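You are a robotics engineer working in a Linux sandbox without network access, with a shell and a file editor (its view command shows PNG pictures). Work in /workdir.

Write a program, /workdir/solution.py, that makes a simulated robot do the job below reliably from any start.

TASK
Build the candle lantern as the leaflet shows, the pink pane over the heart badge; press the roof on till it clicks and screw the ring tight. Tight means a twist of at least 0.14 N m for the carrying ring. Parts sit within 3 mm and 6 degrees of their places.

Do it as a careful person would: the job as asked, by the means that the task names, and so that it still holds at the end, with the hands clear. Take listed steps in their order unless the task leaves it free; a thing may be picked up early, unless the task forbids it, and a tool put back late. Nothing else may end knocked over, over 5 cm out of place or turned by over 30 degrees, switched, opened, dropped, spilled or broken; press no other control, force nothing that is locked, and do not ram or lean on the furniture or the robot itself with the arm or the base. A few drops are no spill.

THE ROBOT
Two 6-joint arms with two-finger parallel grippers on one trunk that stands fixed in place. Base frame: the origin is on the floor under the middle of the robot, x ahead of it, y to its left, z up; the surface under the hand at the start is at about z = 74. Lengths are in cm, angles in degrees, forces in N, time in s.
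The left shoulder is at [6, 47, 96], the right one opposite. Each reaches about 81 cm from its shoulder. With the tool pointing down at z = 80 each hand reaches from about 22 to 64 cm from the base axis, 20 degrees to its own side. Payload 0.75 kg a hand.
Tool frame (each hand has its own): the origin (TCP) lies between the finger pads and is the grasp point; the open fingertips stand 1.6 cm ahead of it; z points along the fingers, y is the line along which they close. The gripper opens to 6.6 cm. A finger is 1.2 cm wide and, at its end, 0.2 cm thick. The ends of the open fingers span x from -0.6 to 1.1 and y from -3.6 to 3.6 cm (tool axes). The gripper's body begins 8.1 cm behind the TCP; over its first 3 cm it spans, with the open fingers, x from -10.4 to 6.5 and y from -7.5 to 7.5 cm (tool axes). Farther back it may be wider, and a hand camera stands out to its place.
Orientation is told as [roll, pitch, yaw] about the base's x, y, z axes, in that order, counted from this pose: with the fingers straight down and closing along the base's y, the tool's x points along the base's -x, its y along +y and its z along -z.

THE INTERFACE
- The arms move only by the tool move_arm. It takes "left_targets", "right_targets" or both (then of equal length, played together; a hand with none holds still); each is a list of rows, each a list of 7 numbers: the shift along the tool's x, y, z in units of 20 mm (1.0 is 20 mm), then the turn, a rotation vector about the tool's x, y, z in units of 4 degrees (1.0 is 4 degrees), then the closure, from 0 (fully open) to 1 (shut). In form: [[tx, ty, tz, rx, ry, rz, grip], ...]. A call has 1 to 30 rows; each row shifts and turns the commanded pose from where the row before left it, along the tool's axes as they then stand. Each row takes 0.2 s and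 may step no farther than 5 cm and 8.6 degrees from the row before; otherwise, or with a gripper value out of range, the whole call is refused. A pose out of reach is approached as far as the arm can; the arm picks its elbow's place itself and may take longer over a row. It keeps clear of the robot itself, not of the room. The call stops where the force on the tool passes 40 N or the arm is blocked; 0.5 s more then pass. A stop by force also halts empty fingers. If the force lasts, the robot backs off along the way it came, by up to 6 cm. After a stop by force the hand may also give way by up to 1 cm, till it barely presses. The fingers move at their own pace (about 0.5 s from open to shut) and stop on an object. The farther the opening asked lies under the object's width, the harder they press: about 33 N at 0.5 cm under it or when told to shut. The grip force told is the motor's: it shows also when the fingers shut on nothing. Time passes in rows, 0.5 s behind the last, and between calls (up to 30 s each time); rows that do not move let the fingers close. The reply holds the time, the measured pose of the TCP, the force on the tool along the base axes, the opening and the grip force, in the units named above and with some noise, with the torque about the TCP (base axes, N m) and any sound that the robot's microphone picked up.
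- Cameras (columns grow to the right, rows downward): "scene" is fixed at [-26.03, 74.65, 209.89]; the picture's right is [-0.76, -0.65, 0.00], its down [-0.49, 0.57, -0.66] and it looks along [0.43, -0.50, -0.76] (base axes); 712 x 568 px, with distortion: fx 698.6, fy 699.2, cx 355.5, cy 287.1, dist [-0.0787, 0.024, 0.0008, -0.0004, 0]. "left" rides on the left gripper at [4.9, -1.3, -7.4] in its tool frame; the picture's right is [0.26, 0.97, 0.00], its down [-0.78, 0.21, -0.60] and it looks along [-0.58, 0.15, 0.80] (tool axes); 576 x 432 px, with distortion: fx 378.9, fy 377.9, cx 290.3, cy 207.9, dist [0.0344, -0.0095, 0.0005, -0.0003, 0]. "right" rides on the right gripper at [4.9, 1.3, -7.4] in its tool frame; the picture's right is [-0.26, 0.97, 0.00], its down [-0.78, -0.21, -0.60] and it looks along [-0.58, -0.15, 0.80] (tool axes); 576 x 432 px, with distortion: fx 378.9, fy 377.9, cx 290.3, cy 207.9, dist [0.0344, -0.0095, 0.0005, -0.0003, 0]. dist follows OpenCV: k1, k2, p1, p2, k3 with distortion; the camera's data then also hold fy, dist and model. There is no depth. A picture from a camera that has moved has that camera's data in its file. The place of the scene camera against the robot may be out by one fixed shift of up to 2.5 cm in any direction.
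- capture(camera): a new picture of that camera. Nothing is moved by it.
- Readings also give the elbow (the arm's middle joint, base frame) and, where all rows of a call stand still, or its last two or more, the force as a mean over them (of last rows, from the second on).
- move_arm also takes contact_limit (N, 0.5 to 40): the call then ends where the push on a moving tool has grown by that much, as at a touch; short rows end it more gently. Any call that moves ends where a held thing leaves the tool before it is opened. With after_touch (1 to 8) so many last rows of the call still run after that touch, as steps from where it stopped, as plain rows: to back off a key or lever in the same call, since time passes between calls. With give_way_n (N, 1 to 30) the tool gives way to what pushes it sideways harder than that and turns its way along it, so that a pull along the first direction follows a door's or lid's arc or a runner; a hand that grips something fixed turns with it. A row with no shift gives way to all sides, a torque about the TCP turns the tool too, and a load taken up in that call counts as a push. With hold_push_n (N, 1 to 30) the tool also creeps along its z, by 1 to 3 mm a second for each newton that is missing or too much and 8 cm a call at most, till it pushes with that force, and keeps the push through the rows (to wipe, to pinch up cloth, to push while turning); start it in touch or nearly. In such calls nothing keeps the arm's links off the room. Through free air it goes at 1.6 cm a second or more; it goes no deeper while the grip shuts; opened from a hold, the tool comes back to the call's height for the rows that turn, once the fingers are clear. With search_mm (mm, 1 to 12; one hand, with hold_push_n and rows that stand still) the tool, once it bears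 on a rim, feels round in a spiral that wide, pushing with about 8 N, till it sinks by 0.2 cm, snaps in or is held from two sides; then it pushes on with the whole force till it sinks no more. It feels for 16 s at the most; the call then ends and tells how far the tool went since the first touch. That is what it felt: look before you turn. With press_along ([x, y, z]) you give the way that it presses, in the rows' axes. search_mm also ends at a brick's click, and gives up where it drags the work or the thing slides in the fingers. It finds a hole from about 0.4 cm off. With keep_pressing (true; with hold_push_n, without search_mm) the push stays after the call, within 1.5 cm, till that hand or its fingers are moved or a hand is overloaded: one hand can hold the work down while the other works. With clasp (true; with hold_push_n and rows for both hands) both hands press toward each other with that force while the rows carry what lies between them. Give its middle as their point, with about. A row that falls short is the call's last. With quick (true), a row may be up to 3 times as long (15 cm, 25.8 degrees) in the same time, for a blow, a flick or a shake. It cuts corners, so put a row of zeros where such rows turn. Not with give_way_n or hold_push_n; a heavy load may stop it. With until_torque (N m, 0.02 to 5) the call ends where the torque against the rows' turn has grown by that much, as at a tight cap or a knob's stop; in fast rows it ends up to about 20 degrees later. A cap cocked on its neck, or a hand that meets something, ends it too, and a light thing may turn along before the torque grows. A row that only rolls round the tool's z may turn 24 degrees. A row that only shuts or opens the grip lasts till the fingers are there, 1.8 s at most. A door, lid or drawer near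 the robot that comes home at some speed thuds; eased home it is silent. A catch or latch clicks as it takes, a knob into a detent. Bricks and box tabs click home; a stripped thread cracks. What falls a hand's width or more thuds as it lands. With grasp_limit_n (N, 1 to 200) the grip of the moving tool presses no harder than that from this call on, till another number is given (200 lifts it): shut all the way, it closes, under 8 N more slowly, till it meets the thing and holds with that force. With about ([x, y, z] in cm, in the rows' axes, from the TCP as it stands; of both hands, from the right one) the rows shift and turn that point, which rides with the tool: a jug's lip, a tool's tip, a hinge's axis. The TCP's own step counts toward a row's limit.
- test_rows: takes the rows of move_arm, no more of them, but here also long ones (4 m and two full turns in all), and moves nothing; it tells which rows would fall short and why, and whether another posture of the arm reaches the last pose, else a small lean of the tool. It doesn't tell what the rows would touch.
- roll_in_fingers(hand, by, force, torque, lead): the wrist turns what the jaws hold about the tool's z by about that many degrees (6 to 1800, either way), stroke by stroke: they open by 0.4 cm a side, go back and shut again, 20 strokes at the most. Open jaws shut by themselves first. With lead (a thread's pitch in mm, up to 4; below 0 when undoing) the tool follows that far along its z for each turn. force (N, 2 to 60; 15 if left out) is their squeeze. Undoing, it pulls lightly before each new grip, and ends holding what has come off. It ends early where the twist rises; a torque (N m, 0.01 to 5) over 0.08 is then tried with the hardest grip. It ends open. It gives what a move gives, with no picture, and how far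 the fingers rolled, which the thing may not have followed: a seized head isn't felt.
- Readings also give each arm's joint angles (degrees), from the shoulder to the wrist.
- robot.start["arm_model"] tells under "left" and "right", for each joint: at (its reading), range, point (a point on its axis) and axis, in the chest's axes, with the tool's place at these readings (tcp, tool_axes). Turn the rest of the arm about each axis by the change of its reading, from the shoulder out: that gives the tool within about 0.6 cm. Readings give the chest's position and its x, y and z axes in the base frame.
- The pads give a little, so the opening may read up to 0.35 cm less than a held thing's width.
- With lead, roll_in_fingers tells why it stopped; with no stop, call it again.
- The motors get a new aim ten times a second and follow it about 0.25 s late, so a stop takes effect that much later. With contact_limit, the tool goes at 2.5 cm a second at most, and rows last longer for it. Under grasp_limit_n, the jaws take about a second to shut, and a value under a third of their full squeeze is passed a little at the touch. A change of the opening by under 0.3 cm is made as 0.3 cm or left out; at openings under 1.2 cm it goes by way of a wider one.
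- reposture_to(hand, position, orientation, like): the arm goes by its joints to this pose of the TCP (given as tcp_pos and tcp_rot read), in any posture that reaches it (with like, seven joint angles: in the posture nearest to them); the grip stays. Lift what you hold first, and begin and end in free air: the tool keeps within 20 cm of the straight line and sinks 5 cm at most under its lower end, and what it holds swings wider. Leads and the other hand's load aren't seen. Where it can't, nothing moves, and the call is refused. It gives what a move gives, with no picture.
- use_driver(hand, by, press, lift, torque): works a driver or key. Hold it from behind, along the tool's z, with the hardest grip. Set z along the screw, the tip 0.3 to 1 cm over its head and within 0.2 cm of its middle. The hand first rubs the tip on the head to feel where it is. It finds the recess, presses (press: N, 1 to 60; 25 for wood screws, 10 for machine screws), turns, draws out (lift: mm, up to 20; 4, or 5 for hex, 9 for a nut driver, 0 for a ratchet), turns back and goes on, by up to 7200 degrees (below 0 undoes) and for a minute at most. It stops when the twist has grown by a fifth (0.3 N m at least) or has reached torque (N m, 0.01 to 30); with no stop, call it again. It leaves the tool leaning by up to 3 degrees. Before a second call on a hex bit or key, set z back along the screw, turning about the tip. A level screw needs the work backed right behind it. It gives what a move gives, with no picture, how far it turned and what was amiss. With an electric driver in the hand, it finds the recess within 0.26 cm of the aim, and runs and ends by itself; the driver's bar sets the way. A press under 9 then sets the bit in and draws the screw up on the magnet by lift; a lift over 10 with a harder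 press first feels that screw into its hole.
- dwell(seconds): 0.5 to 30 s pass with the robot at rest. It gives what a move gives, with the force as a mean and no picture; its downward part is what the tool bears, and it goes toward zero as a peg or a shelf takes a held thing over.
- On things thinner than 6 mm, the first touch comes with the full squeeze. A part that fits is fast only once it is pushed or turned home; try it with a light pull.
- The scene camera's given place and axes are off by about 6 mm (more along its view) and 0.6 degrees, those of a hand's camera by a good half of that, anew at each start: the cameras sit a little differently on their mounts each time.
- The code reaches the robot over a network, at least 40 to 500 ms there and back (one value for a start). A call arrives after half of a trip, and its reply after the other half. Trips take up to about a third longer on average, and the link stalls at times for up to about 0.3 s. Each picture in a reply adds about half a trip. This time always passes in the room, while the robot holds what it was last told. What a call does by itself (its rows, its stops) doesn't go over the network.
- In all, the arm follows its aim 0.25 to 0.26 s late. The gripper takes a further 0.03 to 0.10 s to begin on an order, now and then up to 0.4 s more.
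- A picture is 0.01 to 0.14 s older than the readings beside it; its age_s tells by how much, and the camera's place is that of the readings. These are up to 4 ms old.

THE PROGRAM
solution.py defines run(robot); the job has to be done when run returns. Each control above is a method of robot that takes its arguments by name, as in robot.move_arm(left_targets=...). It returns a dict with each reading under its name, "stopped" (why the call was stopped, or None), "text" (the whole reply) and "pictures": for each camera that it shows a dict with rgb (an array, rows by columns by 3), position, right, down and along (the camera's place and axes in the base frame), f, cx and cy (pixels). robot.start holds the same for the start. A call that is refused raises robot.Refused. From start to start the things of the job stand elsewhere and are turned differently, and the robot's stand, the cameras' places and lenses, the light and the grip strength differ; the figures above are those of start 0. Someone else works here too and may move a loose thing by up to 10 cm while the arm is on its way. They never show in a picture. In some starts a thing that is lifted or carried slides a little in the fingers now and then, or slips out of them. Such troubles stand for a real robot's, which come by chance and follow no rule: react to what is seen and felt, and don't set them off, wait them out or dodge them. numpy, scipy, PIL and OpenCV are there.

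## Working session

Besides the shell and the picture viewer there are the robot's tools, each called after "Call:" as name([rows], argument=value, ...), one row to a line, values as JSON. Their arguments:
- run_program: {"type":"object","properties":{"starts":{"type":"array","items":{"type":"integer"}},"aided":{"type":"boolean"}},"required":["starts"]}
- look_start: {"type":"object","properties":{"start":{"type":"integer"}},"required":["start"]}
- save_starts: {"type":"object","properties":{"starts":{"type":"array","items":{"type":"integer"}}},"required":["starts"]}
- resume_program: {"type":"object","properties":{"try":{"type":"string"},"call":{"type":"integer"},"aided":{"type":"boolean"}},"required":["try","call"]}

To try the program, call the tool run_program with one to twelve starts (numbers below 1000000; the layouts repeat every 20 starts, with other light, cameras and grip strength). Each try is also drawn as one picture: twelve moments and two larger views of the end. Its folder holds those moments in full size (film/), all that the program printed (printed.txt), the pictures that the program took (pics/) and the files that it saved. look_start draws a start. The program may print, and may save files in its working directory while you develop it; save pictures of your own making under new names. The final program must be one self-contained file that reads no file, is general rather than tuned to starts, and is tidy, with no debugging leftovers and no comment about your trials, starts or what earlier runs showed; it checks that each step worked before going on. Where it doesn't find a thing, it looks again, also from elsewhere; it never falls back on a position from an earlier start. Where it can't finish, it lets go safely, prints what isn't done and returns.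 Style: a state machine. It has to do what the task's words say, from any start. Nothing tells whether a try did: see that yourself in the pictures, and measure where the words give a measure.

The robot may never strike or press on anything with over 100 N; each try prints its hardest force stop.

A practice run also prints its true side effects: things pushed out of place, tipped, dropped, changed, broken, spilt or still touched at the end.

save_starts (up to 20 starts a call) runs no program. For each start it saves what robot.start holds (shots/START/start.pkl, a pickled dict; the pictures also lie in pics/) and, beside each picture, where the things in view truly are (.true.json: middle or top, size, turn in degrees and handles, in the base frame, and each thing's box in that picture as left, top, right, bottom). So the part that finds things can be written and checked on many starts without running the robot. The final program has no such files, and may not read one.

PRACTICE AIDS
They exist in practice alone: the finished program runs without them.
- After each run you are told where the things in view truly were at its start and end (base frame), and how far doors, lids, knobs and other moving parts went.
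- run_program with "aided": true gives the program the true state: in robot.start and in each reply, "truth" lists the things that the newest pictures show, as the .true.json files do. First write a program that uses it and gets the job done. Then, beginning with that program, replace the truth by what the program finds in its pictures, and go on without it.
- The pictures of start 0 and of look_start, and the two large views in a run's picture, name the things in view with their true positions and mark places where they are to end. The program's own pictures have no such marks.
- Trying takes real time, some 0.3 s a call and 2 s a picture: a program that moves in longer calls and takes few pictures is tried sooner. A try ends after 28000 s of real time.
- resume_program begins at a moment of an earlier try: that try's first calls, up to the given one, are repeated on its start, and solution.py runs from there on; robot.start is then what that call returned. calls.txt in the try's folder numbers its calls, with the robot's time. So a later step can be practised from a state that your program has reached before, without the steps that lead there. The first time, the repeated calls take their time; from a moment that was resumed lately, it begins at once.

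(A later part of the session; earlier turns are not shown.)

```bash
cd /workdir && cat src/c_arm.py src/d_bodies.py src/e_things.py
```

```text
# ----------------------------------------------------------------------------------------------
# The arms. Joints: waist, shoulder, elbow, forearm roll, wrist bend, tool roll
# ----------------------------------------------------------------------------------------------
UPPER_ARM, FOREARM, HAND = np.array([5.955, 0.0, 30.0]), 30.0, 19.97
JOINT_AXES = (Z, Y, Y, Z, Y, Z)
JOINT_RANGE = np.array([(-170, 170), (-100, 66), (30, 170), (-120, 120), (12, 122), (-171, 171)], float)
JOINT_PLAY = np.array([0.27, 0.66, 0.38, 0.22, 0.04, 0.27])
JOINT_STIFFNESS = np.array([43.0, 265.0, 227.0, 10.4, 37.0, 10.4])  # N m per radian
FULL_OPENING = 6.6


def links(shoulder, joints):
    """The poses after each joint, and last that of the tool."""
    out = [pose(None, shoulder)]
    for angle, axis, length in zip(joints, JOINT_AXES, (0 * Z, 0 * Z, UPPER_ARM, FOREARM * Z, 0 * Z, 0 * Z)):
        out.append(out[-1] @ pose(rot(axis * np.radians(angle)), length))
    return out[1:] + [out[-1] @ shift(z=HAND)]


def joints_for(shoulder, tool):
    """The joint angles for a tool pose, elbow up; a pose out of reach gives a straight elbow."""
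    wrist = tool[:3, 3] - HAND * tool[:3, 2] - shoulder
    upper, lean = norm(UPPER_ARM), np.arctan2(UPPER_ARM[0], UPPER_ARM[2])
    bend = np.arccos(np.clip((wrist @ wrist - upper ** 2 - FOREARM ** 2) / (2 * upper * FOREARM), -1.0, 1.0))
    waist = np.arctan2(wrist[1], wrist[0])
    lift = (np.arctan2(np.hypot(wrist[0], wrist[1]), wrist[2]) - lean
            - np.arctan2(FOREARM * np.sin(bend), upper + FOREARM * np.cos(bend)))
    rest = (rot(Z * waist) @ rot(Y * (lift + bend + lean))).T @ tool[:3, :3]
    return np.degrees([waist, lift, bend + lean, np.arctan2(rest[1, 2], rest[0, 2]),
                       np.arccos(np.clip(rest[2, 2], -1.0, 1.0)), np.arctan2(rest[2, 1], -rest[2, 0])])


def camera_pose(data):
    axes = np.column_stack([data["right"], data["down"], data["along"]])
    return pose(Rotation.from_matrix(axes).as_matrix(), data["position"])


class Arm:
    """One arm: what it reads, by how much that is wrong, and what it was last told."""

    def __init__(self, side, start):
        self.side = side
        self.shoulder = np.add(start["chest position"], start["arm_model"][side]["point"][1])
        self.error = np.zeros(12)  # joint offsets, shift of the shoulder, turn of the camera about the TCP
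        self.read(start)
        self.command, self.grip = self.reading, 0.0
        self.bias, self.doubt = np.zeros(6), np.full(6, 4.0)  # of the command against the joints
        self.nominal_mount = self.mount = inv(self.reading) @ camera_pose(start["pictures"][side])
        self.greys = []
        self.load, self.grasp, self.origin = None, None, None  # the thing in the fingers, how and where it was taken
        self.hold = np.eye(4)  # its pose in the tool's axes

    def read(self, reply):
        angles = Rotation.from_euler("xyz", reply[self.side + "_tcp_rot"], degrees=True)
        self.reading = pose(angles.as_matrix() @ TOOL_DOWN, reply[self.side + "_tcp_pos"])
        self.joints = joints_for(self.shoulder, self.reading)
        self.opening, self.twist = reply[self.side + "_opening"], reply[self.side + "_torque"][2]

    def true_links(self, joints, error=None):
        error = self.error if error is None else error
        return links(self.shoulder + error[6:9], joints + error[:6])

    def tool_at(self, joints):
        return self.true_links(joints)[-1]

    def camera_at(self, joints, error=None):
        error = self.error if error is None else error
        return self.true_links(joints, error)[-1] @ pose(rot(np.radians(error[9:]))) @ self.mount

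    @property
    def tool(self):
        return self.tool_at(self.joints)

    def solve(self, tool):
        return joints_for(self.shoulder + self.error[6:9], tool) - self.error[:6]

    @staticmethod
    def ease(joints):
        """How many degrees are left to the nearest end of a joint's useful range."""
        return float(np.min(np.minimum(joints - JOINT_RANGE[:, 0], JOINT_RANGE[:, 1] - joints)))

    def line(self, start, goal, step=2.0):
        """The joint path that takes the tool straight from one pose to another."""
        distance, angle = gap(start, goal)
        count = int(np.ceil(max(distance / step, angle / 6.0, 1e-9)))
        return [self.solve(blend(start, goal, (k + 1) / count)) for k in range(count)]

    def sweep(self, start, goal):
        """The path that takes the joints evenly from one posture to another."""
        distance, angle = gap(self.tool_at(start), self.tool_at(goal))
        count = int(np.ceil(max(distance / 3.0, angle / 7.0, np.abs(goal - start).max() / 7.5, 1e-9)))
        return [start + (goal - start) * (k + 1) / count for k in range(count)]

    def rows_to(self, joints):
        """The rows that take the command to a posture."""
        goal = links(self.shoulder, joints)[-1]
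        distance, angle = gap(self.command, goal)
        count = int(np.ceil(max(distance / 4.8, angle / 8.4, 1e-9)))
        rows = []
        for left in range(count, 0, -1):
            following = blend(self.command, goal, 1.0 / left)
            step = inv(self.command) @ following
            rows.append([*(step[:3, 3] / 2.0).tolist(), *(np.degrees(rotvec(step)) / 4.0).tolist(), self.grip])
            self.command = following
        return rows

    def rows_along(self, path):
        """Rows for a joint path: each joint is led by its friction's play, and left in the middle of it."""
        rows, before, sense = [], self.joints, np.zeros(6)
        for joints in path:
            sense = np.clip((joints - before) / 0.03, -1.0, 1.0)
            rows += self.rows_to(joints + self.bias + sense * JOINT_PLAY)
            before = joints
        rows += 2 * self.rows_to(path[-1] + self.bias + sense * JOINT_PLAY)
        return rows + self.rows_to(path[-1] + self.bias), sense

    def learn(self, start, goal, sense):
        """Takes a share of what each driven joint missed its goal by into the command's bias."""
        self.doubt += 0.05 + (np.abs(goal - start).max() / 15.0) ** 2
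        share = self.doubt / (self.doubt + 1.0) * (np.abs(sense) > 0.99)
        self.bias += share * np.clip(goal - self.joints, -1.5, 1.5)
        self.doubt *= 1.0 - share

    def wind_up(self, joints, force):
        """How far the command has to lie beyond a posture for the tool to push straight down with a force."""
        chain = self.true_links(joints)
        torques = [np.cross(chain[-1][:3, 3] - link[:3, 3], -force * Z) @ link[:3, :3] @ axis / 100
                   for link, axis in zip(chain, JOINT_AXES)]
        return np.degrees(torques / JOINT_STIFFNESS)

    def restart(self):
        """After a call that was cut short, the command stands where the tool stands."""
        self.command = links(self.shoulder, self.joints + self.bias)[-1]
        self.doubt = np.full(6, 4.0)

    def trim(self, goal, tip):
        """The posture for a small correction of a point on the tool; the wrist alone does it where it can."""
        here = self.tool @ shift(*tip)
        scale = np.concatenate([[0.04, 0.04, 0.15], np.radians([0.6, 0.6, 0.4])])
        wanted = offset(here, goal @ shift(*tip)) / scale
        slopes = np.column_stack([offset(here, self.tool_at(self.joints + step) @ shift(*tip)) / scale
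                                  for step in np.eye(6)[3:]])
        turns = np.linalg.lstsq(slopes, wanted, rcond=None)[0]
        if np.abs(wanted - slopes @ turns).max() < 0.8:
            return self.joints + np.concatenate([np.zeros(3), turns])
        return self.solve(goal)


# ----------------------------------------------------------------------------------------------
# Coarse bodies for keeping clear of things
# ----------------------------------------------------------------------------------------------
class Body:
    """A union of convex hulls, with points along their edges."""

    def __init__(self, corner_sets, spacing=0.8):
        planes, skin = [], []
        for corners in corner_sets:
            hull = ConvexHull(corners)
            planes.append(np.unique(hull.equations.round(4) + 0.0, axis=0))
            for face, (triangle, neighbours) in enumerate(zip(hull.simplices, hull.neighbors)):
                for k, other in enumerate(neighbours):
                    if other > face and hull.equations[face, :3] @ hull.equations[other, :3] < 0.999:
                        a, b = corners[np.delete(triangle, k)]
                        skin.append(np.linspace(a, b, int(norm(b - a) / spacing) + 2))
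        self.starts = np.cumsum([0] + [len(p) for p in planes[:-1]])
        self.planes, self.skin = np.concatenate(planes), np.unique(np.concatenate(skin).round(2), axis=0)
        self.middle = (self.skin.min(0) + self.skin.max(0)) / 2
        self.half = self.skin.max(0) - self.middle

    def distance(self, points, limit):
        points = points[(np.abs(points - self.middle) < self.half + limit).all(1)]
        if not len(points):
            return limit
        sides = points @ self.planes[:, :3].T + self.planes[:, 3]
        return min(limit, float(np.maximum.reduceat(sides, self.starts, axis=1).min()))


def separation(first, second, limit):
    """How far two (body, place) pairs are apart, up to a limit."""
    (a, at_a), (b, at_b) = first, second
    if norm(apply(at_a, a.middle) - apply(at_b, b.middle)) > norm(a.half) + norm(b.half) + limit:
        return limit
    between = inv(at_a) @ at_b
    return b.distance(apply(inv(between), a.skin), a.distance(apply(between, b.skin), limit))


def both_fingers(corner_sets, opening):
    return [(corners + (0, opening / 2, 0)) * (1, side, 1) for side in (1, -1) for corners in corner_sets]


FINGER_ROOT = [(-2.04, 0.48, -4.07), (2.07, 0.3, -4.07), (-2.04, 2.27, -4.07), (2.07, 2.27, -4.07)]
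FINGER_SEEN = np.concatenate([box((-0.165, 0.853), (0, 0.075), (1.6,)), FINGER_ROOT])
FINGER_FELT = np.concatenate([box((-0.17, 0.86), (0, 0.2), (1.6,)), FINGER_ROOT])
KNUCKLE = np.concatenate([box((-2.1, 2.1), (0.3, 2.3), (-4.0,)), box((-2.6, 2.62), (0.3, 2.3), (-4.9, -6.0)),
                          box((-2.0, 1.8), (0.3, 2.3), (-8.1,))])
PALM = [box((-2.8, 3.0), (-7.5, 7.5), (-11.1, -7.8)), box((3.0, 6.6), (-2.9, 2.9), (-10.5, -6.6)),
        box((-10.5, -2.0), (-2.6, 2.6), (-14.0, -8.0)), box((-3.5, 3.5), (-3.5, 3.5), (-23.0, -11.0))]
PALM_BODY, PALM_SHAPE = Body(PALM, 1.2), [Piece(corners, None) for corners in PALM]
STAND_BODY = Body([box((0.0, 17.2), (-60.0, 60.0), (70.0, 84.3))], 1.0)
FOREARM_BODY = Body([box((-3.0, 3.0), (-3.5, 3.5), (-2.0, FOREARM))], 2.0)


@functools.lru_cache(None)
def finger_body(opening):
    return Body(both_fingers([FINGER_FELT, KNUCKLE], opening), 0.6)


@functools.lru_cache(None)
def finger_shape(opening):
    return ([Piece(corners, "black") for corners in both_fingers([FINGER_SEEN], opening)]
            + [Piece(corners, None) for corners in both_fingers([KNUCKLE], opening)])


# ----------------------------------------------------------------------------------------------
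# The things of the job. Each has its origin in the middle of its foot
# ----------------------------------------------------------------------------------------------
TABLE, BOARD = 74.0, 1.2
POST_IN, POST_OUT, POST_TOP, FLOOR_TOP, GROOVE = 3.318, 4.494, 11.8, 1.8, 4.05
PANE_HALF, PANE_HEIGHT = 3.65, 10.0
CANDLE_RADIUS, CANDLE_HEIGHT = 1.9, 5.75
KNOB_TOP, STUD_TOP = 5.5, 6.3
LOOP_MIDDLE, LOOP_OUTER = 2.85, 1.9
CORNERS = [(1, 1), (-1, 1), (-1, -1), (1, -1)]
PANES = ["pink pane", "yellow pane", "blue pane", "green pane"]  # anticlockwise from the heart badge
WORK_AREA = (16.0, 70.0, -56.0, 50.0)


class Thing:
    """A thing's looks and bulk, the ways it may rest, and where it is as far as that is known."""

    def __init__(self, name, shape, hulls, stances=(), slack=(2, 2, 1, 4, 4, 20), support=0.5, symmetry=1):
        self.name, self.shape, self.body = name, shape, Body(hulls)
        self.from_above = shape  # what of it can be relied on in a last look before it is taken
        self.twins = [turn(Z, 360 * k / symmetry) for k in range(symmetry)]
        self.stances, self.slack, self.support = stances, np.array(slack, float), support
        self.holder, self.outfit = None, []  # what it is fitted to, and the pieces of what is fitted to it
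        self.place = None

    @property
    def place(self):
        if self.holder is None:
            return self.own_place
        return None if self.holder.place is None else self.holder.place @ self.own_place

    @place.setter
    def place(self, place):
        self.own_place = place if self.holder is None else inv(self.holder.place) @ place

    def fit_to(self, holder, place):
        self.holder, self.place = holder, place
        holder.outfit = holder.outfit + [piece.moved(self.own_place, piece.paint if self.name == "roof" else None)
                                         for piece in self.shape]

    @property
    def middle(self):
        return apply(self.place, self.body.middle)


def stances(heights, yaws, tilt=0.0):
    return [upright(0, 0, TABLE + height, yaw) @ turn(X, tilt) for height in heights for yaw in yaws]


def make_frame():
    posts = [box((x * POST_IN, x * POST_OUT), (y * POST_IN, y * POST_OUT), (FLOOR_TOP, POST_TOP)) for x, y in CORNERS]
    shape = [Piece(rounded_box(5, 5, 0.34, [(0.33, 0), (0, 0.33), (0, 1.51), (0.33, 1.84)]), "black"),
             Piece(lathe([(2.24, FLOOR_TOP), (2.24, 2.52), (2.16, 2.6)]), "brass")]
    hulls = [box((-5, 5), (-5, 5), (0, FLOOR_TOP)), lathe([(2.3, FLOOR_TOP), (2.3, 2.6)], 8)]
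    return Thing("frame", shape + [Piece(post, "black") for post in posts], hulls + posts,
                 stances([0], range(0, 90, 15)))


def make_roof():
    skirt = box((-4.8, 4.8), (-4.8, 4.8), (0, 0.75))
    slopes = np.concatenate([box((-5.3, 5.3), (-5.3, 5.3), (0.75, 0.95)), box((-1.45, 1.45), (-1.45, 1.45), (3.2,))])
    knob, stud = [(1.5, 3.2), (1.5, 5.1), (1.12, KNOB_TOP)], [(0.25, KNOB_TOP), (0.25, STUD_TOP)]
    shape = [Piece(slopes, "black"), Piece(skirt, "black"), Piece(lathe(knob), "black"), Piece(lathe(stud, 12), "pale")]
    return Thing("roof", shape, [skirt, slopes, lathe(knob, 12), lathe(stud, 6)],
                 stances([0.8], range(0, 90, 15)), (2, 2, 1.5, 10, 10, 20), 0.6, 4)


def make_ring():
    collar = [(0.97, 0), (1.02, 0.05), (1.02, 1.05), (0.65, 1.35)]
    shape = [Piece(corners, "brass") for corners in [lathe(collar)] + torus(1.6, 0.3, LOOP_MIDDLE)]
    return Thing("ring", shape, [lathe(collar, 12)] + torus(1.6, 0.3, LOOP_MIDDLE, 10),
                 stances([1.7], range(0, 360, 20), 102) + stances([BOARD], range(0, 180, 30)),
                 (1.5, 1.5, 1.5, 20, 20, 20), 0.42, 2)


def make_candle():
    radius, height = CANDLE_RADIUS, CANDLE_HEIGHT
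    profile = [(radius - 0.13, 0), (radius, 0.13), (radius, height - 0.13), (radius - 0.13, height)]
    return Thing("candle", [Piece(lathe(profile), "cream")], [lathe(profile[1:3], 12), lathe(profile[::3], 12)],
                 stances([0.6], [0]) + stances([radius + 0.4], range(0, 180, 15), 90), (2, 2, 2, 15, 15, 5),
                 0.55, 24)


def make_pane(name):
    slab = box((-PANE_HALF, PANE_HALF), (-0.15, 0.15), (0, PANE_HEIGHT))
    pane = Thing(name, [Piece(slab, name.split()[0])], [slab], stances([1.3], range(0, 180, 15)), symmetry=2)
    pane.from_above = [Piece(slab * (1, 1, 0.002) + (0, 0, 0.998 * PANE_HEIGHT), name.split()[0])]
    return pane


def make_board(name, half_x, half_y, fittings):
    top = rounded_box(half_x, half_y, 0.8, [(0, 0), (0, BOARD)])
    return Thing(name, [Piece(top, "wood")] + [Piece(corners, None) for corners in fittings], [top] + fittings,
                 stances([0], range(0, 180, 10)), (3, 3, 0.1, 0.3, 0.3, 20), 0.4)


def make_things():
    holders = [box((-4.4, 4.4), (y - 0.8, y + 0.8), (BOARD, 3.0)) for y in (-7.5, -2.5, 2.5, 7.5)]
    pegs = [lathe([(0.3, BOARD), (0.3, 2.1)], 6) + (3.4 * side, -6.2 * side, 0) for side in (1, -1)]
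    tent = np.concatenate([box((-21.5, 21.5), (-0.5, 19.3), (0,)), box((-21.5, 21.5), (14.4, 15.4), (27,))])
    things = [make_frame(), make_roof(), make_ring(), make_candle(), *map(make_pane, PANES),
              make_board("pane board", 7.0, 10.4, holders), make_board("roof board", 8.4, 11.2, pegs),
              Thing("leaflet", [Piece(tent, None)], [tent]),
              Thing("next table", [], [box((0, 70), (-40, -7), (0, 20))])]
    return {thing.name: thing for thing in things}


# ----------------------------------------------------------------------------------------------
# Finding the things in pictures
# ----------------------------------------------------------------------------------------------
LEAFLET_PRINTS = {"pink": [(-1.1, 18.3), (7.0, 4.9)], "yellow": [(9.8, 18.5), (10.0, 5.0)], "blue": [(16.7, 19.5)],
                  "green": [(-17.7, 7.7)], "black": [(14.0, 6.0), (18.2, 6.0)]}


def find_leaflet(pictures):
    """The leaflet's place, from the coloured drawings on its sloping face."""
    best = np.array([60.0, 0.0, -90.0])
    for span, count in (((16, 28, 30), (21, 36, 21)), ((2, 2, 4), (9, 9, 9))):
        axes = [np.linspace(-half, half, number) for half, number in zip(span, count)]
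        trials = best + np.stack(np.meshgrid(*axes), -1).reshape(-1, 3)
        cos, sin, score = np.cos(np.radians(trials[:, 2])), np.sin(np.radians(trials[:, 2])), 0.0
        for paint, spots in LEAFLET_PRINTS.items():
            for x, z in np.reshape(np.array(spots)[:, None] + [(0, 0), (0.6, 0.8), (-0.6, -0.8)], (-1, 2)):
                y = 0.5625 * z
                score += np.sqrt(evidence(pictures, paint, np.column_stack([
                    trials[:, 0] + cos * x - sin * y, trials[:, 1] + sin * x + cos * y, 0 * cos + TABLE + z])))
        best = trials[np.argmax(score)]
    return upright(best[0], best[1], TABLE, best[2]) if score.max() > 6.0 else None


def find_table_corner(pictures):
    """The near right corner of the table's top."""
    xs, ys = np.arange(50.0, 10.0, -0.25), np.arange(24.0, -66.0, -1.0)
    points = np.stack(np.meshgrid(xs, ys, [TABLE], indexing="ij"), -1)[:, :, 0]
    pale = evidence(pictures, "pale", points)
    top = (pale + evidence(pictures, "wood", points))[:, ys > -24].mean(1)
    near = np.argmax(np.cumsum(top - 0.35))
    return shift(xs[near], ys[np.argmax(np.cumsum(np.percentile(pale[:near], 70, axis=0) - 0.35))], TABLE)


def others_than(thing, things):
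    """The known things apart from one, and from what is fitted to it."""
    return [other for other in things.values() if other.place is not None and thing not in (other, other.holder)]


def scenery_for(thing, things):
    return [(other.shape, other.place) for other in others_than(thing, things)]


def crowded(thing, place, things):
    """Whether the thing at a place would stand in the frame or reach well into anything else."""
    for other in others_than(thing, things):
        if other.name == "frame" and norm((apply(place, thing.body.middle) - other.middle)[:2]) < 5.0:
            return True
        if separation((thing.body, place), (other.body, other.place), 0.0) < -1.0:
            return True
        if "board" in thing.name and "board" in other.name and gap(place, other.place)[0] < 12.0:
            return True
    return False


def refit(thing, pictures, things, guess, reaches=(10, 6, 4, 3, 2), slack=None, shape=None, leniency=1.0):
    """The thing's fit near a guessed place, or None if the pictures do not bear it out."""
    fit = fit_shape(pictures, shape or thing.shape + thing.outfit, guess,
                    np.array(thing.slack if slack is None else slack, float), reaches, scenery=scenery_for(thing, things))
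    return fit if fit.support > thing.support * leniency and fit.matched > 30 else None


def find(thing, pictures, things, area=WORK_AREA, leniency=1.0):
    """The best fit of a thing anywhere in an area, or None."""
    shape, paint, scenery, fits = thing.shape + thing.outfit, thing.shape[0].paint, scenery_for(thing, things), []
    ways = [stance @ turn(Z, yaw) for stance in thing.stances for yaw in range(0, 360 if thing.outfit else 1, 90)]
    bulk = max((piece for piece in shape if piece.paint), key=lambda piece: piece.radius)
    core = thing.body.middle if thing.name == "ring" else bulk.middle
    height = np.median([apply(stance, core)[2] for stance in thing.stances])
    size = 2 * float(np.median(thing.body.half))
    for seed in seeds(pictures, paint, height, size, area, 5):
        around = seed + 0.3 * size * np.array([(0, 0, 0), X, -X, Y, -Y])
        rated = [(evidence([picture], paint, around).mean() / norm(picture.eye - seed), picture)
                 for picture in pictures if picture.shows(picture.project(around)).all()]
        views = [picture for _, picture in sorted(rated, key=lambda pair: -pair[0])[:4]]
        guesses = [shift(*(seed - apply(stance, core))[:2]) @ stance for stance in ways]
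        for picture in views[:2]:
            for score, guess in hunt(picture, shape, guesses, 1.0 + 0.3 * size)[:2]:
                if score > 0.12:
                    fit = fit_shape(views, shape, guess, thing.slack, (10, 6, 4, 3), scenery=scenery)
                    if (fit.support > thing.support * leniency and fit.matched > 30
                            and not crowded(thing, fit.place, things)):
                        fits.append(fit)
        if fits and max(fit.support for fit in fits) > 0.8:
            break
    return max(fits, key=lambda fit: fit.support * fit.matched ** 0.2, default=None)


def find_badge(frame, pictures, things):
    """By how many degrees the frame's axes have to be turned for the heart badge to be on their -y side."""
    scenery, scores = scenery_for(frame, things) + [(frame.shape, frame.place)], []
    for quarter in range(4):
        side = frame.place @ turn(Z, 90 * quarter)
        spot, beside = (apply(side, box(xs, (-5.2,), (0.7, 1.1))) for xs in ((-0.3, 0, 0.3), (-2.2, 2.2)))
        score = 0.0
        for picture in pictures:
            if unit(picture.eye - spot[0]) @ side[:3, 1] < -0.1 and not hidden(spot, picture.eye, scenery).any():
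                score += max(evidence([picture], paint, spot).mean() - evidence([picture], paint, beside).max()
                             for paint in ("pink", "red"))
                if things[PANES[0]].holder:
                    score += evidence([picture], "pink", apply(side, box((-2, 2), (-GROOVE,), (3, 9)))).min()
        scores.append(score)
    best, second = np.sort(scores)[:-3:-1]
    return 90.0 * np.argmax(scores) if best > 0.25 + 2 * max(second, 0.0) else None


def wick_contrast(place, picture):
    """How plainly a picture shows a wick on the top of a candle at a place; negative if that is on its foot."""
    patch = np.stack(np.meshgrid(*[np.linspace(-0.8, 0.8, 25)] * 2, [0.0]), -1)[:, :, 0]
    for sign, end in ((1, place @ shift(z=CANDLE_HEIGHT)), (-1, place)):
        pixels = picture.project(apply(end, patch))
        if sign * unit(picture.eye - end[:3, 3]) @ end[:3, 2] > 0.25 and picture.shows(pixels).all():
            bright = cv2.GaussianBlur(picture.colours(pixels).mean(-1), (0, 0), 0.7)
            return sign * float(np.abs(bright / cv2.medianBlur(bright, 5) - 1).max())
    return 0.0
```

```bash
cd /workdir && cat src/f_rig.py
```

```text
# ----------------------------------------------------------------------------------------------
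# Moving and looking
# ----------------------------------------------------------------------------------------------
class Setback(Exception):
    """A step did not go as meant."""


def hand_down(yaw, lean=0.0, bank=0.0):
    """A tool's orientation: its camera looks along the yaw, and the fingers lean that way from straight down."""
    return turn(Z, yaw) @ pose(TOOL_DOWN) @ turn(Y, -lean) @ turn(X, bank)


class Rig:
    """Both arms and their cameras, among the things that are known so far."""

    def __init__(self, robot, things):
        self.robot, self.things = robot, things
        self.arms = self.left, self.right = Arm("left", robot.start), Arm("right", robot.start)
        self.heard = ""
        self.setbacks, self.dice = 0, np.random.default_rng(0)

    def vary(self, step):
        """A random change that grows with each setback, so that a step is not tried the same way again."""
        return self.dice.uniform(-step, step) * min(self.setbacks, 3)

    def other(self, arm):
        return self.right if arm is self.left else self.left

    # -- Keeping clear

    def bodies(self, arm, joints, opening):
        """The arm's (body, place) pairs: forearm and palm first, then the fingers and what they hold."""
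        chain = arm.true_links(joints)
        out = [(FOREARM_BODY, chain[2]), (PALM_BODY, chain[-1]), (finger_body(round(opening, 1)), chain[-1])]
        return out + ([(arm.load.body, chain[-1] @ arm.hold)] if arm.load else [])

    def clearance(self, arm, joints, opening=None, limit=2.0):
        """The least distance of the arm and its load from everything."""
        other = self.other(arm)
        near = [(thing.name, thing.body, thing.place) for thing in self.things.values()
                if thing.place is not None and thing not in (arm.load, other.load)]
        near += [("stand", STAND_BODY, np.eye(4))]
        near += [("arm", *pair) for pair in self.bodies(other, other.joints, other.opening)]
        for index, (body, place) in enumerate(self.bodies(arm, joints, arm.opening if opening is None else opening)):
            bulky = 0.3 if index < 2 else 0.0
            limit = min(limit, float((body.skin @ place[2, :3]).min() + place[2, 3] - TABLE - bulky))
            for name, *pair in near:
                spare = 1.5 if name == "arm" else bulky
                limit = separation((body, place), pair, limit + spare) - spare
        return limit

    def raised(self, arm, joints, height):
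        """The posture with the tool lifted to a height, and drawn in where that is out of reach."""
        tool = arm.tool_at(joints)
        if tool[2, 3] >= height:
            return joints
        tool = shift(z=height - tool[2, 3]) @ tool
        inward = unit((arm.shoulder - apply(tool, -HAND * Z)) * (1, 1, 0))
        for _ in range(30):
            lifted = arm.solve(tool)
            if lifted[2] > JOINT_RANGE[2, 0] + 10:
                break
            tool = shift(*inward) @ tool
        lifted[5] = joints[5] + wrap(lifted[5] - joints[5])
        return np.clip(lifted, *JOINT_RANGE.T)

    def exits(self, arm, joints, low):
        """Ways out of a posture into free air, each a list of postures."""
        backed = arm.solve(arm.tool_at(joints) @ shift(z=-6.0))
        starts = [[]] + ([[backed]] if arm.ease(backed) > 0 and abs(backed[5] - joints[5]) < 90 else [])
        heights = (low + 4, low + 8, low + 13, low + 19, TABLE + 36)
        return starts + [start + [self.raised(arm, ([joints] + start)[-1], height)] for start in starts
                         for height in heights if height > arm.tool_at(([joints] + start)[-1])[2, 3] + 1.0]

    def route(self, arm, goal):
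        """The postures by way of which the arm gets to a goal without touching anything, or None."""
        here, checked = arm.joints, {}
        ends = [(arm.tool_at(end), self.clearance(arm, end)) for end in (here, goal)]

        def needed(joints, room):
            tool = arm.tool_at(joints)
            return min([room] + [has - 0.2 + 0.06 * room * max(gap(tool, end)[0] - 2.0, 0.0) for end, has in ends])

        def free(a, b, room):
            key = (a.tobytes(), b.tobytes(), room)
            if key not in checked:
                checked[key] = all(self.clearance(arm, joints) > needed(joints, room) for joints in arm.sweep(a, b))
            return checked[key]

        def effort(way):
            return sum(15.0 + np.abs(b - a).max() + 2 * gap(arm.tool_at(a), arm.tool_at(b))[0]
                       for a, b in zip(way, way[1:]))

        low = min(tool[2, 3] for tool, _ in ends)
        outs, ins = self.exits(arm, here, low), self.exits(arm, goal, low)
        for room in (1.6, 0.7):
            if free(here, goal, room):
                return [goal]
            leaving, coming = ([way for way in ([end] + way for way in ways)
                                if all(free(a, b, room) for a, b in zip(way, way[1:]))]
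                               for end, ways in ((here, outs), (goal, ins)))
            for middle in ([], [self.rest(arm, (here[5] + goal[5]) / 2)]):
                for way in sorted((out + middle + back[::-1] for out in leaving for back in coming), key=effort):
                    if all(free(a, b, room) for a, b in zip(way, way[1:])):
                        return way[1:]
        return None

    @staticmethod
    def rest(arm, roll):
        """A posture high up on the arm's own side."""
        return np.array([-np.sign(arm.shoulder[1]) * 22.0, -18.0, 95.0, 0.0, 100.0, roll])

    # -- Moving

    def send(self, arm, rows, **options):
        """Plays rows; returns why they were cut short, if they were."""
        for first in range(0, len(rows), 30):
            try:
                reply = self.robot.move_arm(**{arm.side + "_targets": rows[first:first + 30]}, **options)
            except self.robot.Refused as refusal:
                raise Setback(f"a move was refused: {refusal}") from refusal
            for each in self.arms:
                each.read(reply)
            self.reply = reply  # DBG
            if arm.load:
                arm.load.place = arm.tool @ arm.hold
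            self.heard += str(reply.get("heard", ""))
            short = [key for key in reply if "out of reach" in key and key.startswith(arm.side)]
            if reply["stopped"] or short:
                arm.restart()
                return reply["stopped"] or short[0]
        return None

    def follow(self, arm, path, free=True):
        """Plays a joint path; a free one is expected to touch nothing."""
        start = arm.joints
        rows, sense = arm.rows_along(path)
        stopped = self.send(arm, rows)
        if stopped:
            raise Setback(f"the {arm.side} arm was stopped: {stopped}")
        if free:
            arm.learn(start, path[-1], sense)

    def glide(self, arm, goal, step=1.5, free=True, start=None):
        """Moves the tool in a straight line."""
        path = arm.line(arm.tool if start is None else start, goal, step)
        if min(arm.ease(joints) for joints in path) < -3.5:
            raise Setback(f"a move is out of the {arm.side} arm's reach")
        self.follow(arm, path, free)

    def travel(self, arm, goal):
        """Takes the arm to a posture, round whatever is in the way."""
        way = self.route(arm, goal)
        if way is None:
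            raise Setback(f"the {arm.side} arm finds no free way")
        for joints in way:
            if np.abs(joints - arm.joints).max() > 1.5 or joints is goal:
                self.follow(arm, arm.sweep(arm.joints, joints))

    def park(self, arm):
        if np.abs(arm.joints - self.rest(arm, 0.0)).max() > 4.0:
            self.travel(arm, self.rest(arm, 0.0))

    def settle(self, arm, goal, tolerance, tip=(0.0, 0.0, 0.0), tries=6):
        """Corrects the tool till a point on it is within a tolerance of its goal across; tells if it got there."""
        for attempt in range(tries + 1):
            miss = offset(arm.tool @ shift(*tip), goal @ shift(*tip))
            if norm(miss[:2]) < tolerance and abs(miss[2]) < 0.1 + tolerance and np.degrees(norm(miss[3:])) < 0.8:
                return True
            if attempt < tries:
                self.follow(arm, [arm.trim(goal, tip)])
        return False

    def push(self, arm, posture, forces, rolls=0.0, **options):
        """Bears straight down from a posture, with a row for each force and roll of the tool."""
        rows = []
        for force, roll in np.broadcast(forces, rolls):
            rolled = posture + (0, 0, 0, 0, 0, roll)
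            rows += arm.rows_to(rolled + arm.bias + arm.wind_up(rolled, force))
        return self.send(arm, rows, **options)

    def set_fingers(self, arm, opening, force=200.0):
        if opening == FULL_OPENING and arm.opening > FULL_OPENING - 0.1:
            return
        arm.grip = float(np.clip(1.0 - opening / FULL_OPENING, 0.0, 1.0))
        self.send(arm, [[0.0] * 6 + [arm.grip]] * 2, grasp_limit_n=force)

    # -- Looking

    def develop(self, arm, data):
        """A picture of an arm's camera, with both hands masked in it."""
        joints = joints_for(arm.shoulder, camera_pose(data) @ inv(arm.nominal_mount))
        arm.greys.append(table_grey(data["rgb"]))
        picture = Picture(data, arm.camera_at(joints), np.median(arm.greys, axis=0))
        picture.arm, picture.joints, other = arm, joints, self.other(arm)
        picture.hide(finger_shape(round(arm.opening, 2)), arm.camera_at(joints) @ inv(arm.mount), 4)
        picture.hide(finger_shape(round(other.opening, 2)) + PALM_SHAPE, other.tool, 5)
        return picture

    def capture(self, arm):
        return self.robot.capture(camera=arm.side)["pictures"][arm.side]

    def look(self, arm):
        return self.develop(arm, self.capture(arm))

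    @staticmethod
    def aim(arm, point, distance, orientation, angle=25.0):
        """The posture with a point at a distance before the camera, seen between the fingers."""
        eye = arm.mount[:3, 3]
        sight = unit((-np.tan(np.radians(angle)), -eye[1] / 12.0, 1.0))
        return arm.solve(shift(*(point - apply(orientation, eye + distance * sight))) @ orientation)

    def fit_mount(self, arm, shots):
        """Finds where the camera really sits from the outline of the open fingers."""
        pictures = [Picture(data, arm.nominal_mount, table_grey(data["rgb"])) for data in shots]
        fits = [fit_shape(pictures, finger_shape(FULL_OPENING), shift(*guess), np.array([0.4] * 3 + [0.35] * 3),
                          (50, 40, 30, 20, 14, 8, 5, 3, 2), np.eye(4)) for guess in 0.7 * np.array([0 * X, X, -X, Z, -Z])]
        fit = max(fits, key=lambda fit: fit.matched)
        if fit.support < 0.55:
            raise Setback(f"the {arm.side} camera does not see its fingers plainly")
        arm.mount = inv(fit.place) @ arm.nominal_mount


class Calibration:
    """A Kalman filter for the errors of both arms and the frame's place, fed with sightings of the frame."""

    SPREAD = np.array([1.5, 0.5, 0.6, 2.8, 2.8, 3.0, 0.7, 0.7, 0.7, 0.3, 0.3, 0.3])

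    def __init__(self, arms, frame):
        self.arms, self.frame = arms, frame
        self.state, self.surprise = np.zeros(27), 0.0
        self.covariance = np.diag(np.concatenate([self.SPREAD, self.SPREAD, np.zeros(3)]) ** 2)

    def unpin(self, place, spread=10.0):
        """Forgets the frame's place, but for a guess."""
        self.state[24:] = place[0, 3], place[1, 3], yaw_of(place)
        self.covariance[24:] = self.covariance[:, 24:] = 0.0
        self.covariance[24:, 24:] = np.diag([spread, spread, 4 * spread]) ** 2
        self.frame.place = upright(*self.state[24:26], TABLE, self.state[26])

    def turn_frame(self, angle):
        self.state[26] = wrap(self.state[26] + angle)
        self.frame.place = upright(*self.state[24:26], TABLE, self.state[26])

    def absorb(self, picture, fit):
        """Takes a sighting in, unless it is at odds with the earlier ones."""
        arm, first = picture.arm, 12 * self.arms.index(picture.arm)
        seen = fit.place @ turn(Z, 90 * round(wrap(self.state[26] - yaw_of(fit.place)) / 90))
        noise = (8 * np.linalg.inv(fit.information + 1e-6 * np.eye(6))
                 + np.diag([0.06] * 3 + [np.radians(0.15)] * 3) ** 2)

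        def miss(state):
            camera = arm.camera_at(picture.joints, state[first:first + 12])
            return offset(picture.camera @ inv(camera) @ upright(*state[24:26], TABLE, state[26]), seen)

        state = self.state
        for _ in range(3):
            now = miss(state)
            slopes = np.column_stack([(now - miss(state + 0.01 * step)) / 0.01 for step in np.eye(27)])
            surprise = now + slopes @ (state - self.state)
            weight = np.linalg.inv(slopes @ self.covariance @ slopes.T + noise)
            gain = self.covariance @ slopes.T @ weight
            state = self.state + gain @ surprise
        self.surprise = float(surprise @ weight @ surprise)
        if self.surprise > 40.0:
            return False
        self.state, self.covariance = state, self.covariance - gain @ slopes @ self.covariance
        self.arms[0].error, self.arms[1].error = state[:12].copy(), state[12:24].copy()
        self.frame.place = upright(*state[24:26], TABLE, state[26])
        picture.camera = arm.camera_at(picture.joints)
        return True
```

```bash
cd /workdir && cat src/g_eyes.py
```

```text
def heading(direction):
    return float(np.degrees(np.arctan2(direction[1], direction[0])))


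def bearing(arm, point):
    return heading(point - arm.shoulder)


class Eyes:
    """Takes the hand cameras where they see what is needed, and keeps the things' places up to date."""

    def __init__(self, rig):
        self.rig, self.things, self.frame = rig, rig.things, rig.things["frame"]
        self.calibration = Calibration(rig.arms, self.frame)
        self.table_edge, self.oriented = None, False

    def view(self, arm, point, yaw, lean, distance, of):
        """A picture of a point from about the given direction, or None where the arm finds no place for that."""
        rig, other, options, yaw = self.rig, self.rig.other(arm), [], yaw + self.rig.vary(8.0)
        for farther, turned, leaned, bank in itertools.product((0, 5, 11), (0, -20, 20, -40, 40), (0, -15, 15, 30),
                                                               (0, -20, 20)):
            joints = rig.aim(arm, point, distance + farther, hand_down(yaw + turned, lean + leaned, bank))
            if arm.ease(joints) > 5:
                options.append((2 * farther + abs(turned) / 2 + abs(leaned) + abs(bank), joints))
        scenery = [(thing.shape, thing.place) for thing in others_than(of, self.things) if thing is not other.load]
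        scenery.append((PALM_SHAPE + finger_shape(round(other.opening, 2)), other.tool))
        tries = 0
        for _, joints in sorted(options, key=lambda option: option[0]):
            if hidden(point[None], arm.camera_at(joints)[:3, 3], scenery)[0] or rig.clearance(arm, joints, limit=3) < 2.5:
                continue
            try:
                rig.travel(arm, joints)
                return rig.look(arm)
            except Setback as setback:
                debug("view failed", setback)  # DBG
                tries += 1
                if tries > 5:
                    break
        return None

    def sweep(self, arm):
        """Wide pictures of the table, one after the other."""
        side = np.sign(arm.shoulder[1])
        for x, y, distance, yaw, lean in ((42, 24, 50, 0, -5), (44, 2, 45, -30, 10), (34, 12, 44, -85, -8),
                                          (36, 33, 38, 10, -10), (48, 20, 36, -20, 10), (28, 20, 38, -50, -10)):
            point, orientation = np.array([x, y * side, TABLE]), hand_down(yaw * side, lean)
            try:
                self.rig.travel(arm, self.rig.aim(arm, point, distance, orientation, 22.0))
            except Setback:
                continue
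            yield self.rig.capture(arm)

    def survey(self):
        """Learns the cameras' mounts and the arms' errors, and where everything is."""
        rig, shots = self.rig, {}
        for arm in rig.arms:
            rig.park(arm)
        for arm in rig.arms:
            shots[arm] = list(itertools.islice(self.sweep(arm), 4))
            rig.park(arm)
            rig.fit_mount(arm, shots[arm])
        pictures = [rig.develop(arm, data) for arm in rig.arms for data in shots[arm]]
        self.anchor(pictures)
        self.place_all(pictures)
        close = self.circle_frame(rig.left) + self.circle_frame(rig.right)
        self.place_all(pictures + close)
        self.orient_frame(close)

    def place_all(self, pictures):
        for picture in pictures:
            picture.camera = picture.arm.camera_at(picture.joints)
        for thing in others_than(self.frame, self.things):
            thing.place = None
        self.things["next table"].place = find_table_corner(pictures)
        self.table_edge = self.things["next table"].place[0, 3]
        self.things["leaflet"].place = find_leaflet(pictures)
        for name in [*PANES, "pane board", *PANES, "roof board", "roof", "candle", "ring"]:
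            area = WORK_AREA
            panes = [self.things[pane].middle[:2] for pane in PANES if self.things[pane].place is not None]
            if name == "pane board" and panes:
                area = np.repeat(np.median(panes, axis=0), 2) + (-12, 12, -12, 12)
            fit = find(self.things[name], pictures, self.things, area, 0.75)
            self.things[name].place = fit.place if fit else None
        debug("all", [(n[:6], t.place) for n, t in self.things.items()], self.table_edge)  # DBG

    # -- The frame, which everything else is measured by

    def anchor(self, pictures):
        """Finds the frame afresh, in the place that most of the pictures agree on."""
        before, self.frame.place = self.frame.place, None
        fits = [(picture, find(self.frame, [picture], self.things, (18, 66, -30, 30))) for picture in pictures]
        fits = [(picture, fit) for picture, fit in fits if fit and fit.matched > 120]
        if not fits:
            self.frame.place = before
            raise Setback("the frame is not in sight")
        _, best = max(fits, key=lambda a: sum(fit.matched for _, fit in fits if gap(a[1].place, fit.place)[0] < 8)
                      + a[1].matched)
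        self.calibration.unpin(best.place)
        for picture, fit in sorted(fits, key=lambda pair: -pair[1].matched):
            if gap(best.place, fit.place)[0] < 8:
                self.calibration.absorb(picture, fit)
                debug("anchor", picture.arm.side, fit.matched, fit.support, self.calibration.surprise)  # DBG

    def sight_frame(self, picture, radius=0.0):
        """Feeds the frame's outline in a picture into the calibration; tells if it was where it is thought to be."""
        guess = self.frame.place
        if radius:
            guesses = [guess @ turn(Z, yaw) for yaw in range(-40, 41, 10)]
            guess = next(iter(hunt(picture, self.frame.shape + self.frame.outfit, guesses, radius)), (0, guess))[1]
        fit = refit(self.frame, [picture], self.things, guess, (14, 10, 6, 4, 2), (3, 3, 2, 5, 5, 20))
        taken = bool(fit) and fit.matched > 120 and self.calibration.absorb(picture, fit)
        debug("sight", picture.arm.side, fit and (fit.matched, fit.support), self.calibration.surprise, taken)  # DBG
        return taken

    def circle_frame(self, arm, angles=((0, 15), (70, 0), (-70, 0), (-150, -40))):
        """Pictures of the frame from several sides."""
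        pictures, side = [], np.sign(arm.shoulder[1])
        for yaw, lean in angles:
            point = apply(self.frame.place, 3 * Z)
            picture = self.view(arm, point, bearing(arm, point) + side * yaw, lean, 30, self.frame)
            if picture and self.sight_frame(picture, 2.5):
                pictures.append(picture)
        self.rig.park(arm)
        if not pictures:
            raise Setback("the frame is not where it was")
        return pictures

    def orient_frame(self, pictures):
        """Turns the frame's axes by the heart badge, looking at one side after the other till that is seen."""
        for quarter in range(5):
            angle = find_badge(self.frame, pictures, self.things)
            if angle is not None:
                self.calibration.turn_frame(angle)
                self.oriented = True
                return
            side = self.frame.place @ turn(Z, 90 * quarter)
            for arm in sorted(self.rig.arms, key=lambda arm: abs(wrap(bearing(arm, side[:3, 3]) - yaw_of(side) - 90))):
                picture = None if arm.load else self.view(arm, apply(side, (0, -5.5, 1)), yaw_of(side) + 90, 0, 26, self.frame)
                if picture:
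                    if not self.sight_frame(picture):
                        raise Setback("the frame is not where it was")
                    pictures.append(picture)
                    self.rig.park(arm)
                    break
        raise Setback("the heart badge is not in sight")

    def confirm_frame(self):
        """Makes sure of the frame's place with the free hands, and finds it again if it has been moved."""
        arms = [arm for arm in self.rig.arms if not arm.load]
        for arm in arms:
            self.rig.set_fingers(arm, FULL_OPENING)
        self.calibration.unpin(self.frame.place, 0.7)
        try:
            pictures = [picture for arm in arms for picture in self.circle_frame(arm, ((0, 15), (70, 0), (-70, 0)))]
        except Setback:
            self.oriented, pictures = False, []
            for arm in arms:
                pictures += [self.rig.develop(arm, data) for data in itertools.islice(self.sweep(arm), 1, 3)]
                self.rig.park(arm)
            self.anchor(pictures)
            pictures = [picture for arm in arms for picture in self.circle_frame(arm, ((0, 15), (70, 0), (-70, 0)))]
        if not self.oriented:
            self.orient_frame(pictures)

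    # -- The parts

    def inspect(self, arm, thing):
        """Refines a thing's place from close by, or forgets it if the thing is not there."""
        point, distance = thing.middle, 12 + 2.4 * float(thing.body.half.max())
        pictures = [self.view(arm, point, bearing(arm, point) + yaw, lean, distance + 3, thing)
                    for yaw, lean in ((-35, 0), (40, 15))]
        pictures = [picture for picture in pictures if picture]
        fit = find(thing, pictures, self.things, np.repeat(point[:2], 2) + (-6, 6, -6, 6)) if pictures else None
        fit = fit and refit(thing, pictures, self.things, fit.place, (5, 4, 3, 3))
        debug("inspect", thing.name, len(pictures), fit and (fit.support, fit.matched, fit.place))  # DBG
        thing.place = fit.place if fit else None
        return bool(fit)

    def locate(self, arm, thing):
        """Finds a thing exactly: where it was last seen, or else anywhere on the table."""
        if thing.place is not None and self.inspect(arm, thing):
            return
        for looker in [each for each in (arm, self.rig.other(arm)) if not each.load]:
            pictures = []
            for data in self.sweep(looker):
                pictures.append(self.rig.develop(looker, data))
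                fit = find(thing, pictures, self.things, leniency=0.75)
                if fit:
                    thing.place = fit.place
                    if looker is not arm:
                        self.rig.park(looker)
                    if self.inspect(arm, thing):
                        return
            self.rig.park(looker)
        raise Setback(f"the {thing.name} is not to be found")

    def gauge(self, thing, base, pictures, slack):
        """The nudge from where a thing is thought to be to where it is seen against a base thing, or None."""
        expected, base_slack = thing.place, np.array([0.25, 0.25, 0.15, 0.4, 0.4, 1.0])
        axes, lever = np.kron(np.eye(2), expected[:3, :3]), np.eye(6)
        lever[:3, 3:] = np.cross(expected[:3, 3] - base.place[:3, 3], np.eye(3))
        information = axes @ np.diag(in_radians(np.array(slack, float)) ** -2) @ axes.T
        pull, anchored, seen = np.zeros(6), 0, 0
        for picture in pictures:
            own = picture.arm.load is thing
            anchor = refit(base, [picture], self.things, base.place, (10, 6, 4, 3, 2), base_slack)
            if anchor is None and not own:
                debug("gauge no base")  # DBG
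                snap("nobase", picture, [(base, base.place), (thing, expected)])  # DBG
                continue
            anchored += not own
            anchor = anchor or Fit(base.place, 0.0, 0, np.zeros((6, 6)))
            to_view = anchor.place @ inv(base.place)
            fit = refit(thing, [picture], self.things, to_view @ expected, (12, 8, 5, 3, 2), slack)
            debug("gauge", picture.arm.side, anchor.matched, anchor.support, offset(base.place, anchor.place) * [10, 10, 10, 57, 57, 57], fit and (fit.matched, fit.support, offset(expected, inv(to_view) @ fit.place) * [10, 10, 10, 57, 57, 57]))  # DBG
            snap("gauge", picture, [(base, anchor.place), (thing, fit.place if fit else to_view @ expected)])  # DBG
            if fit:
                doubt = lever @ np.linalg.inv(anchor.information / 4 + np.diag(in_radians(base_slack) ** -2)) @ lever.T
                weight = fit.information / 4 @ np.linalg.inv(np.eye(6) + doubt @ fit.information / 4)
                information, seen = information + weight, seen + 1
                pull += weight @ offset(expected, inv(to_view) @ fit.place)
        if not anchored:
            raise Setback(f"the {base.name} is not where it was")
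        if seen: debug("gauged", np.linalg.solve(information, pull) * [10, 10, 10, 57, 57, 57], np.sqrt(np.diag(np.linalg.inv(information))) * [10, 10, 10, 57, 57, 57])  # DBG
        return np.linalg.solve(information, pull) if seen else None

    def two_views(self, arm, point, turns, distance, base, lean=25):
        """Pictures of a point on a base thing, from directions that are turned away from the robot's stand."""
        side = np.sign(arm.shoulder[1])
        views = [self.view(arm, point, bearing(arm, point) - side * turned, lean, distance, base) for turned in turns]
        return [picture for picture in views if picture]

    def sits(self, part, base):
        """Whether a part that was let go is seen at its place; if it is seen a little off, that place is kept."""
        point = apply(part.place, (0, 0, 2 * part.body.half[2] - 2.0))
        for arm in [arm for arm in self.rig.arms[::-1 if part.name in PANES else 1] if not arm.load]:
            self.rig.set_fingers(arm, FULL_OPENING)
            pictures = self.two_views(arm, point, (20, -35), 26, base, 10 if part.name == "candle" else 25)
            step = self.gauge(part, base, pictures, (0.5, 0.5, 0.8, 4.0, 4.0, 4.0)) if pictures else None
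            miss = step is not None and gap(part.place @ shift(*part.body.middle),
                                            nudge(part.place, step) @ shift(*part.body.middle))
            debug("sits", part.name, arm.side, miss)  # DBG
            if miss and miss[0] < 0.3 and miss[1] < 5.0:
                return True
            self.rig.park(arm)
        return False

    def find_wick(self, arm, candle):
        """Turns the axes of a lying candle so that z points to its wick and y is level."""
        pictures = []
        for turned in (0, 35, -35):
            for sign in (1, -1):
                axis = sign * candle.place[:3, 2]
                picture = self.view(arm, candle.middle + 3.1 * axis, heading(-axis) + turned, 15, 18, candle)
                pictures += [picture] if picture else []
                fit = refit(candle, pictures[-1:], self.things, candle.place) if picture else None
                if picture and not fit:
                    raise Setback("the candle is no longer where it was")
                contrast = wick_contrast(fit.place, picture) if fit else 0.0
                debug("wick", sign, contrast)  # DBG
                if fit: snap("wick", picture, [(candle, fit.place)])  # DBG
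                if abs(contrast) > 0.07:
                    axis = np.sign(contrast) * candle.place[:3, 2]
                    candle.place = frame_from(axis, np.cross(Z, axis), candle.middle - axis * CANDLE_HEIGHT / 2)
                    return
        raise Setback("the candle's wick is not in sight")
```

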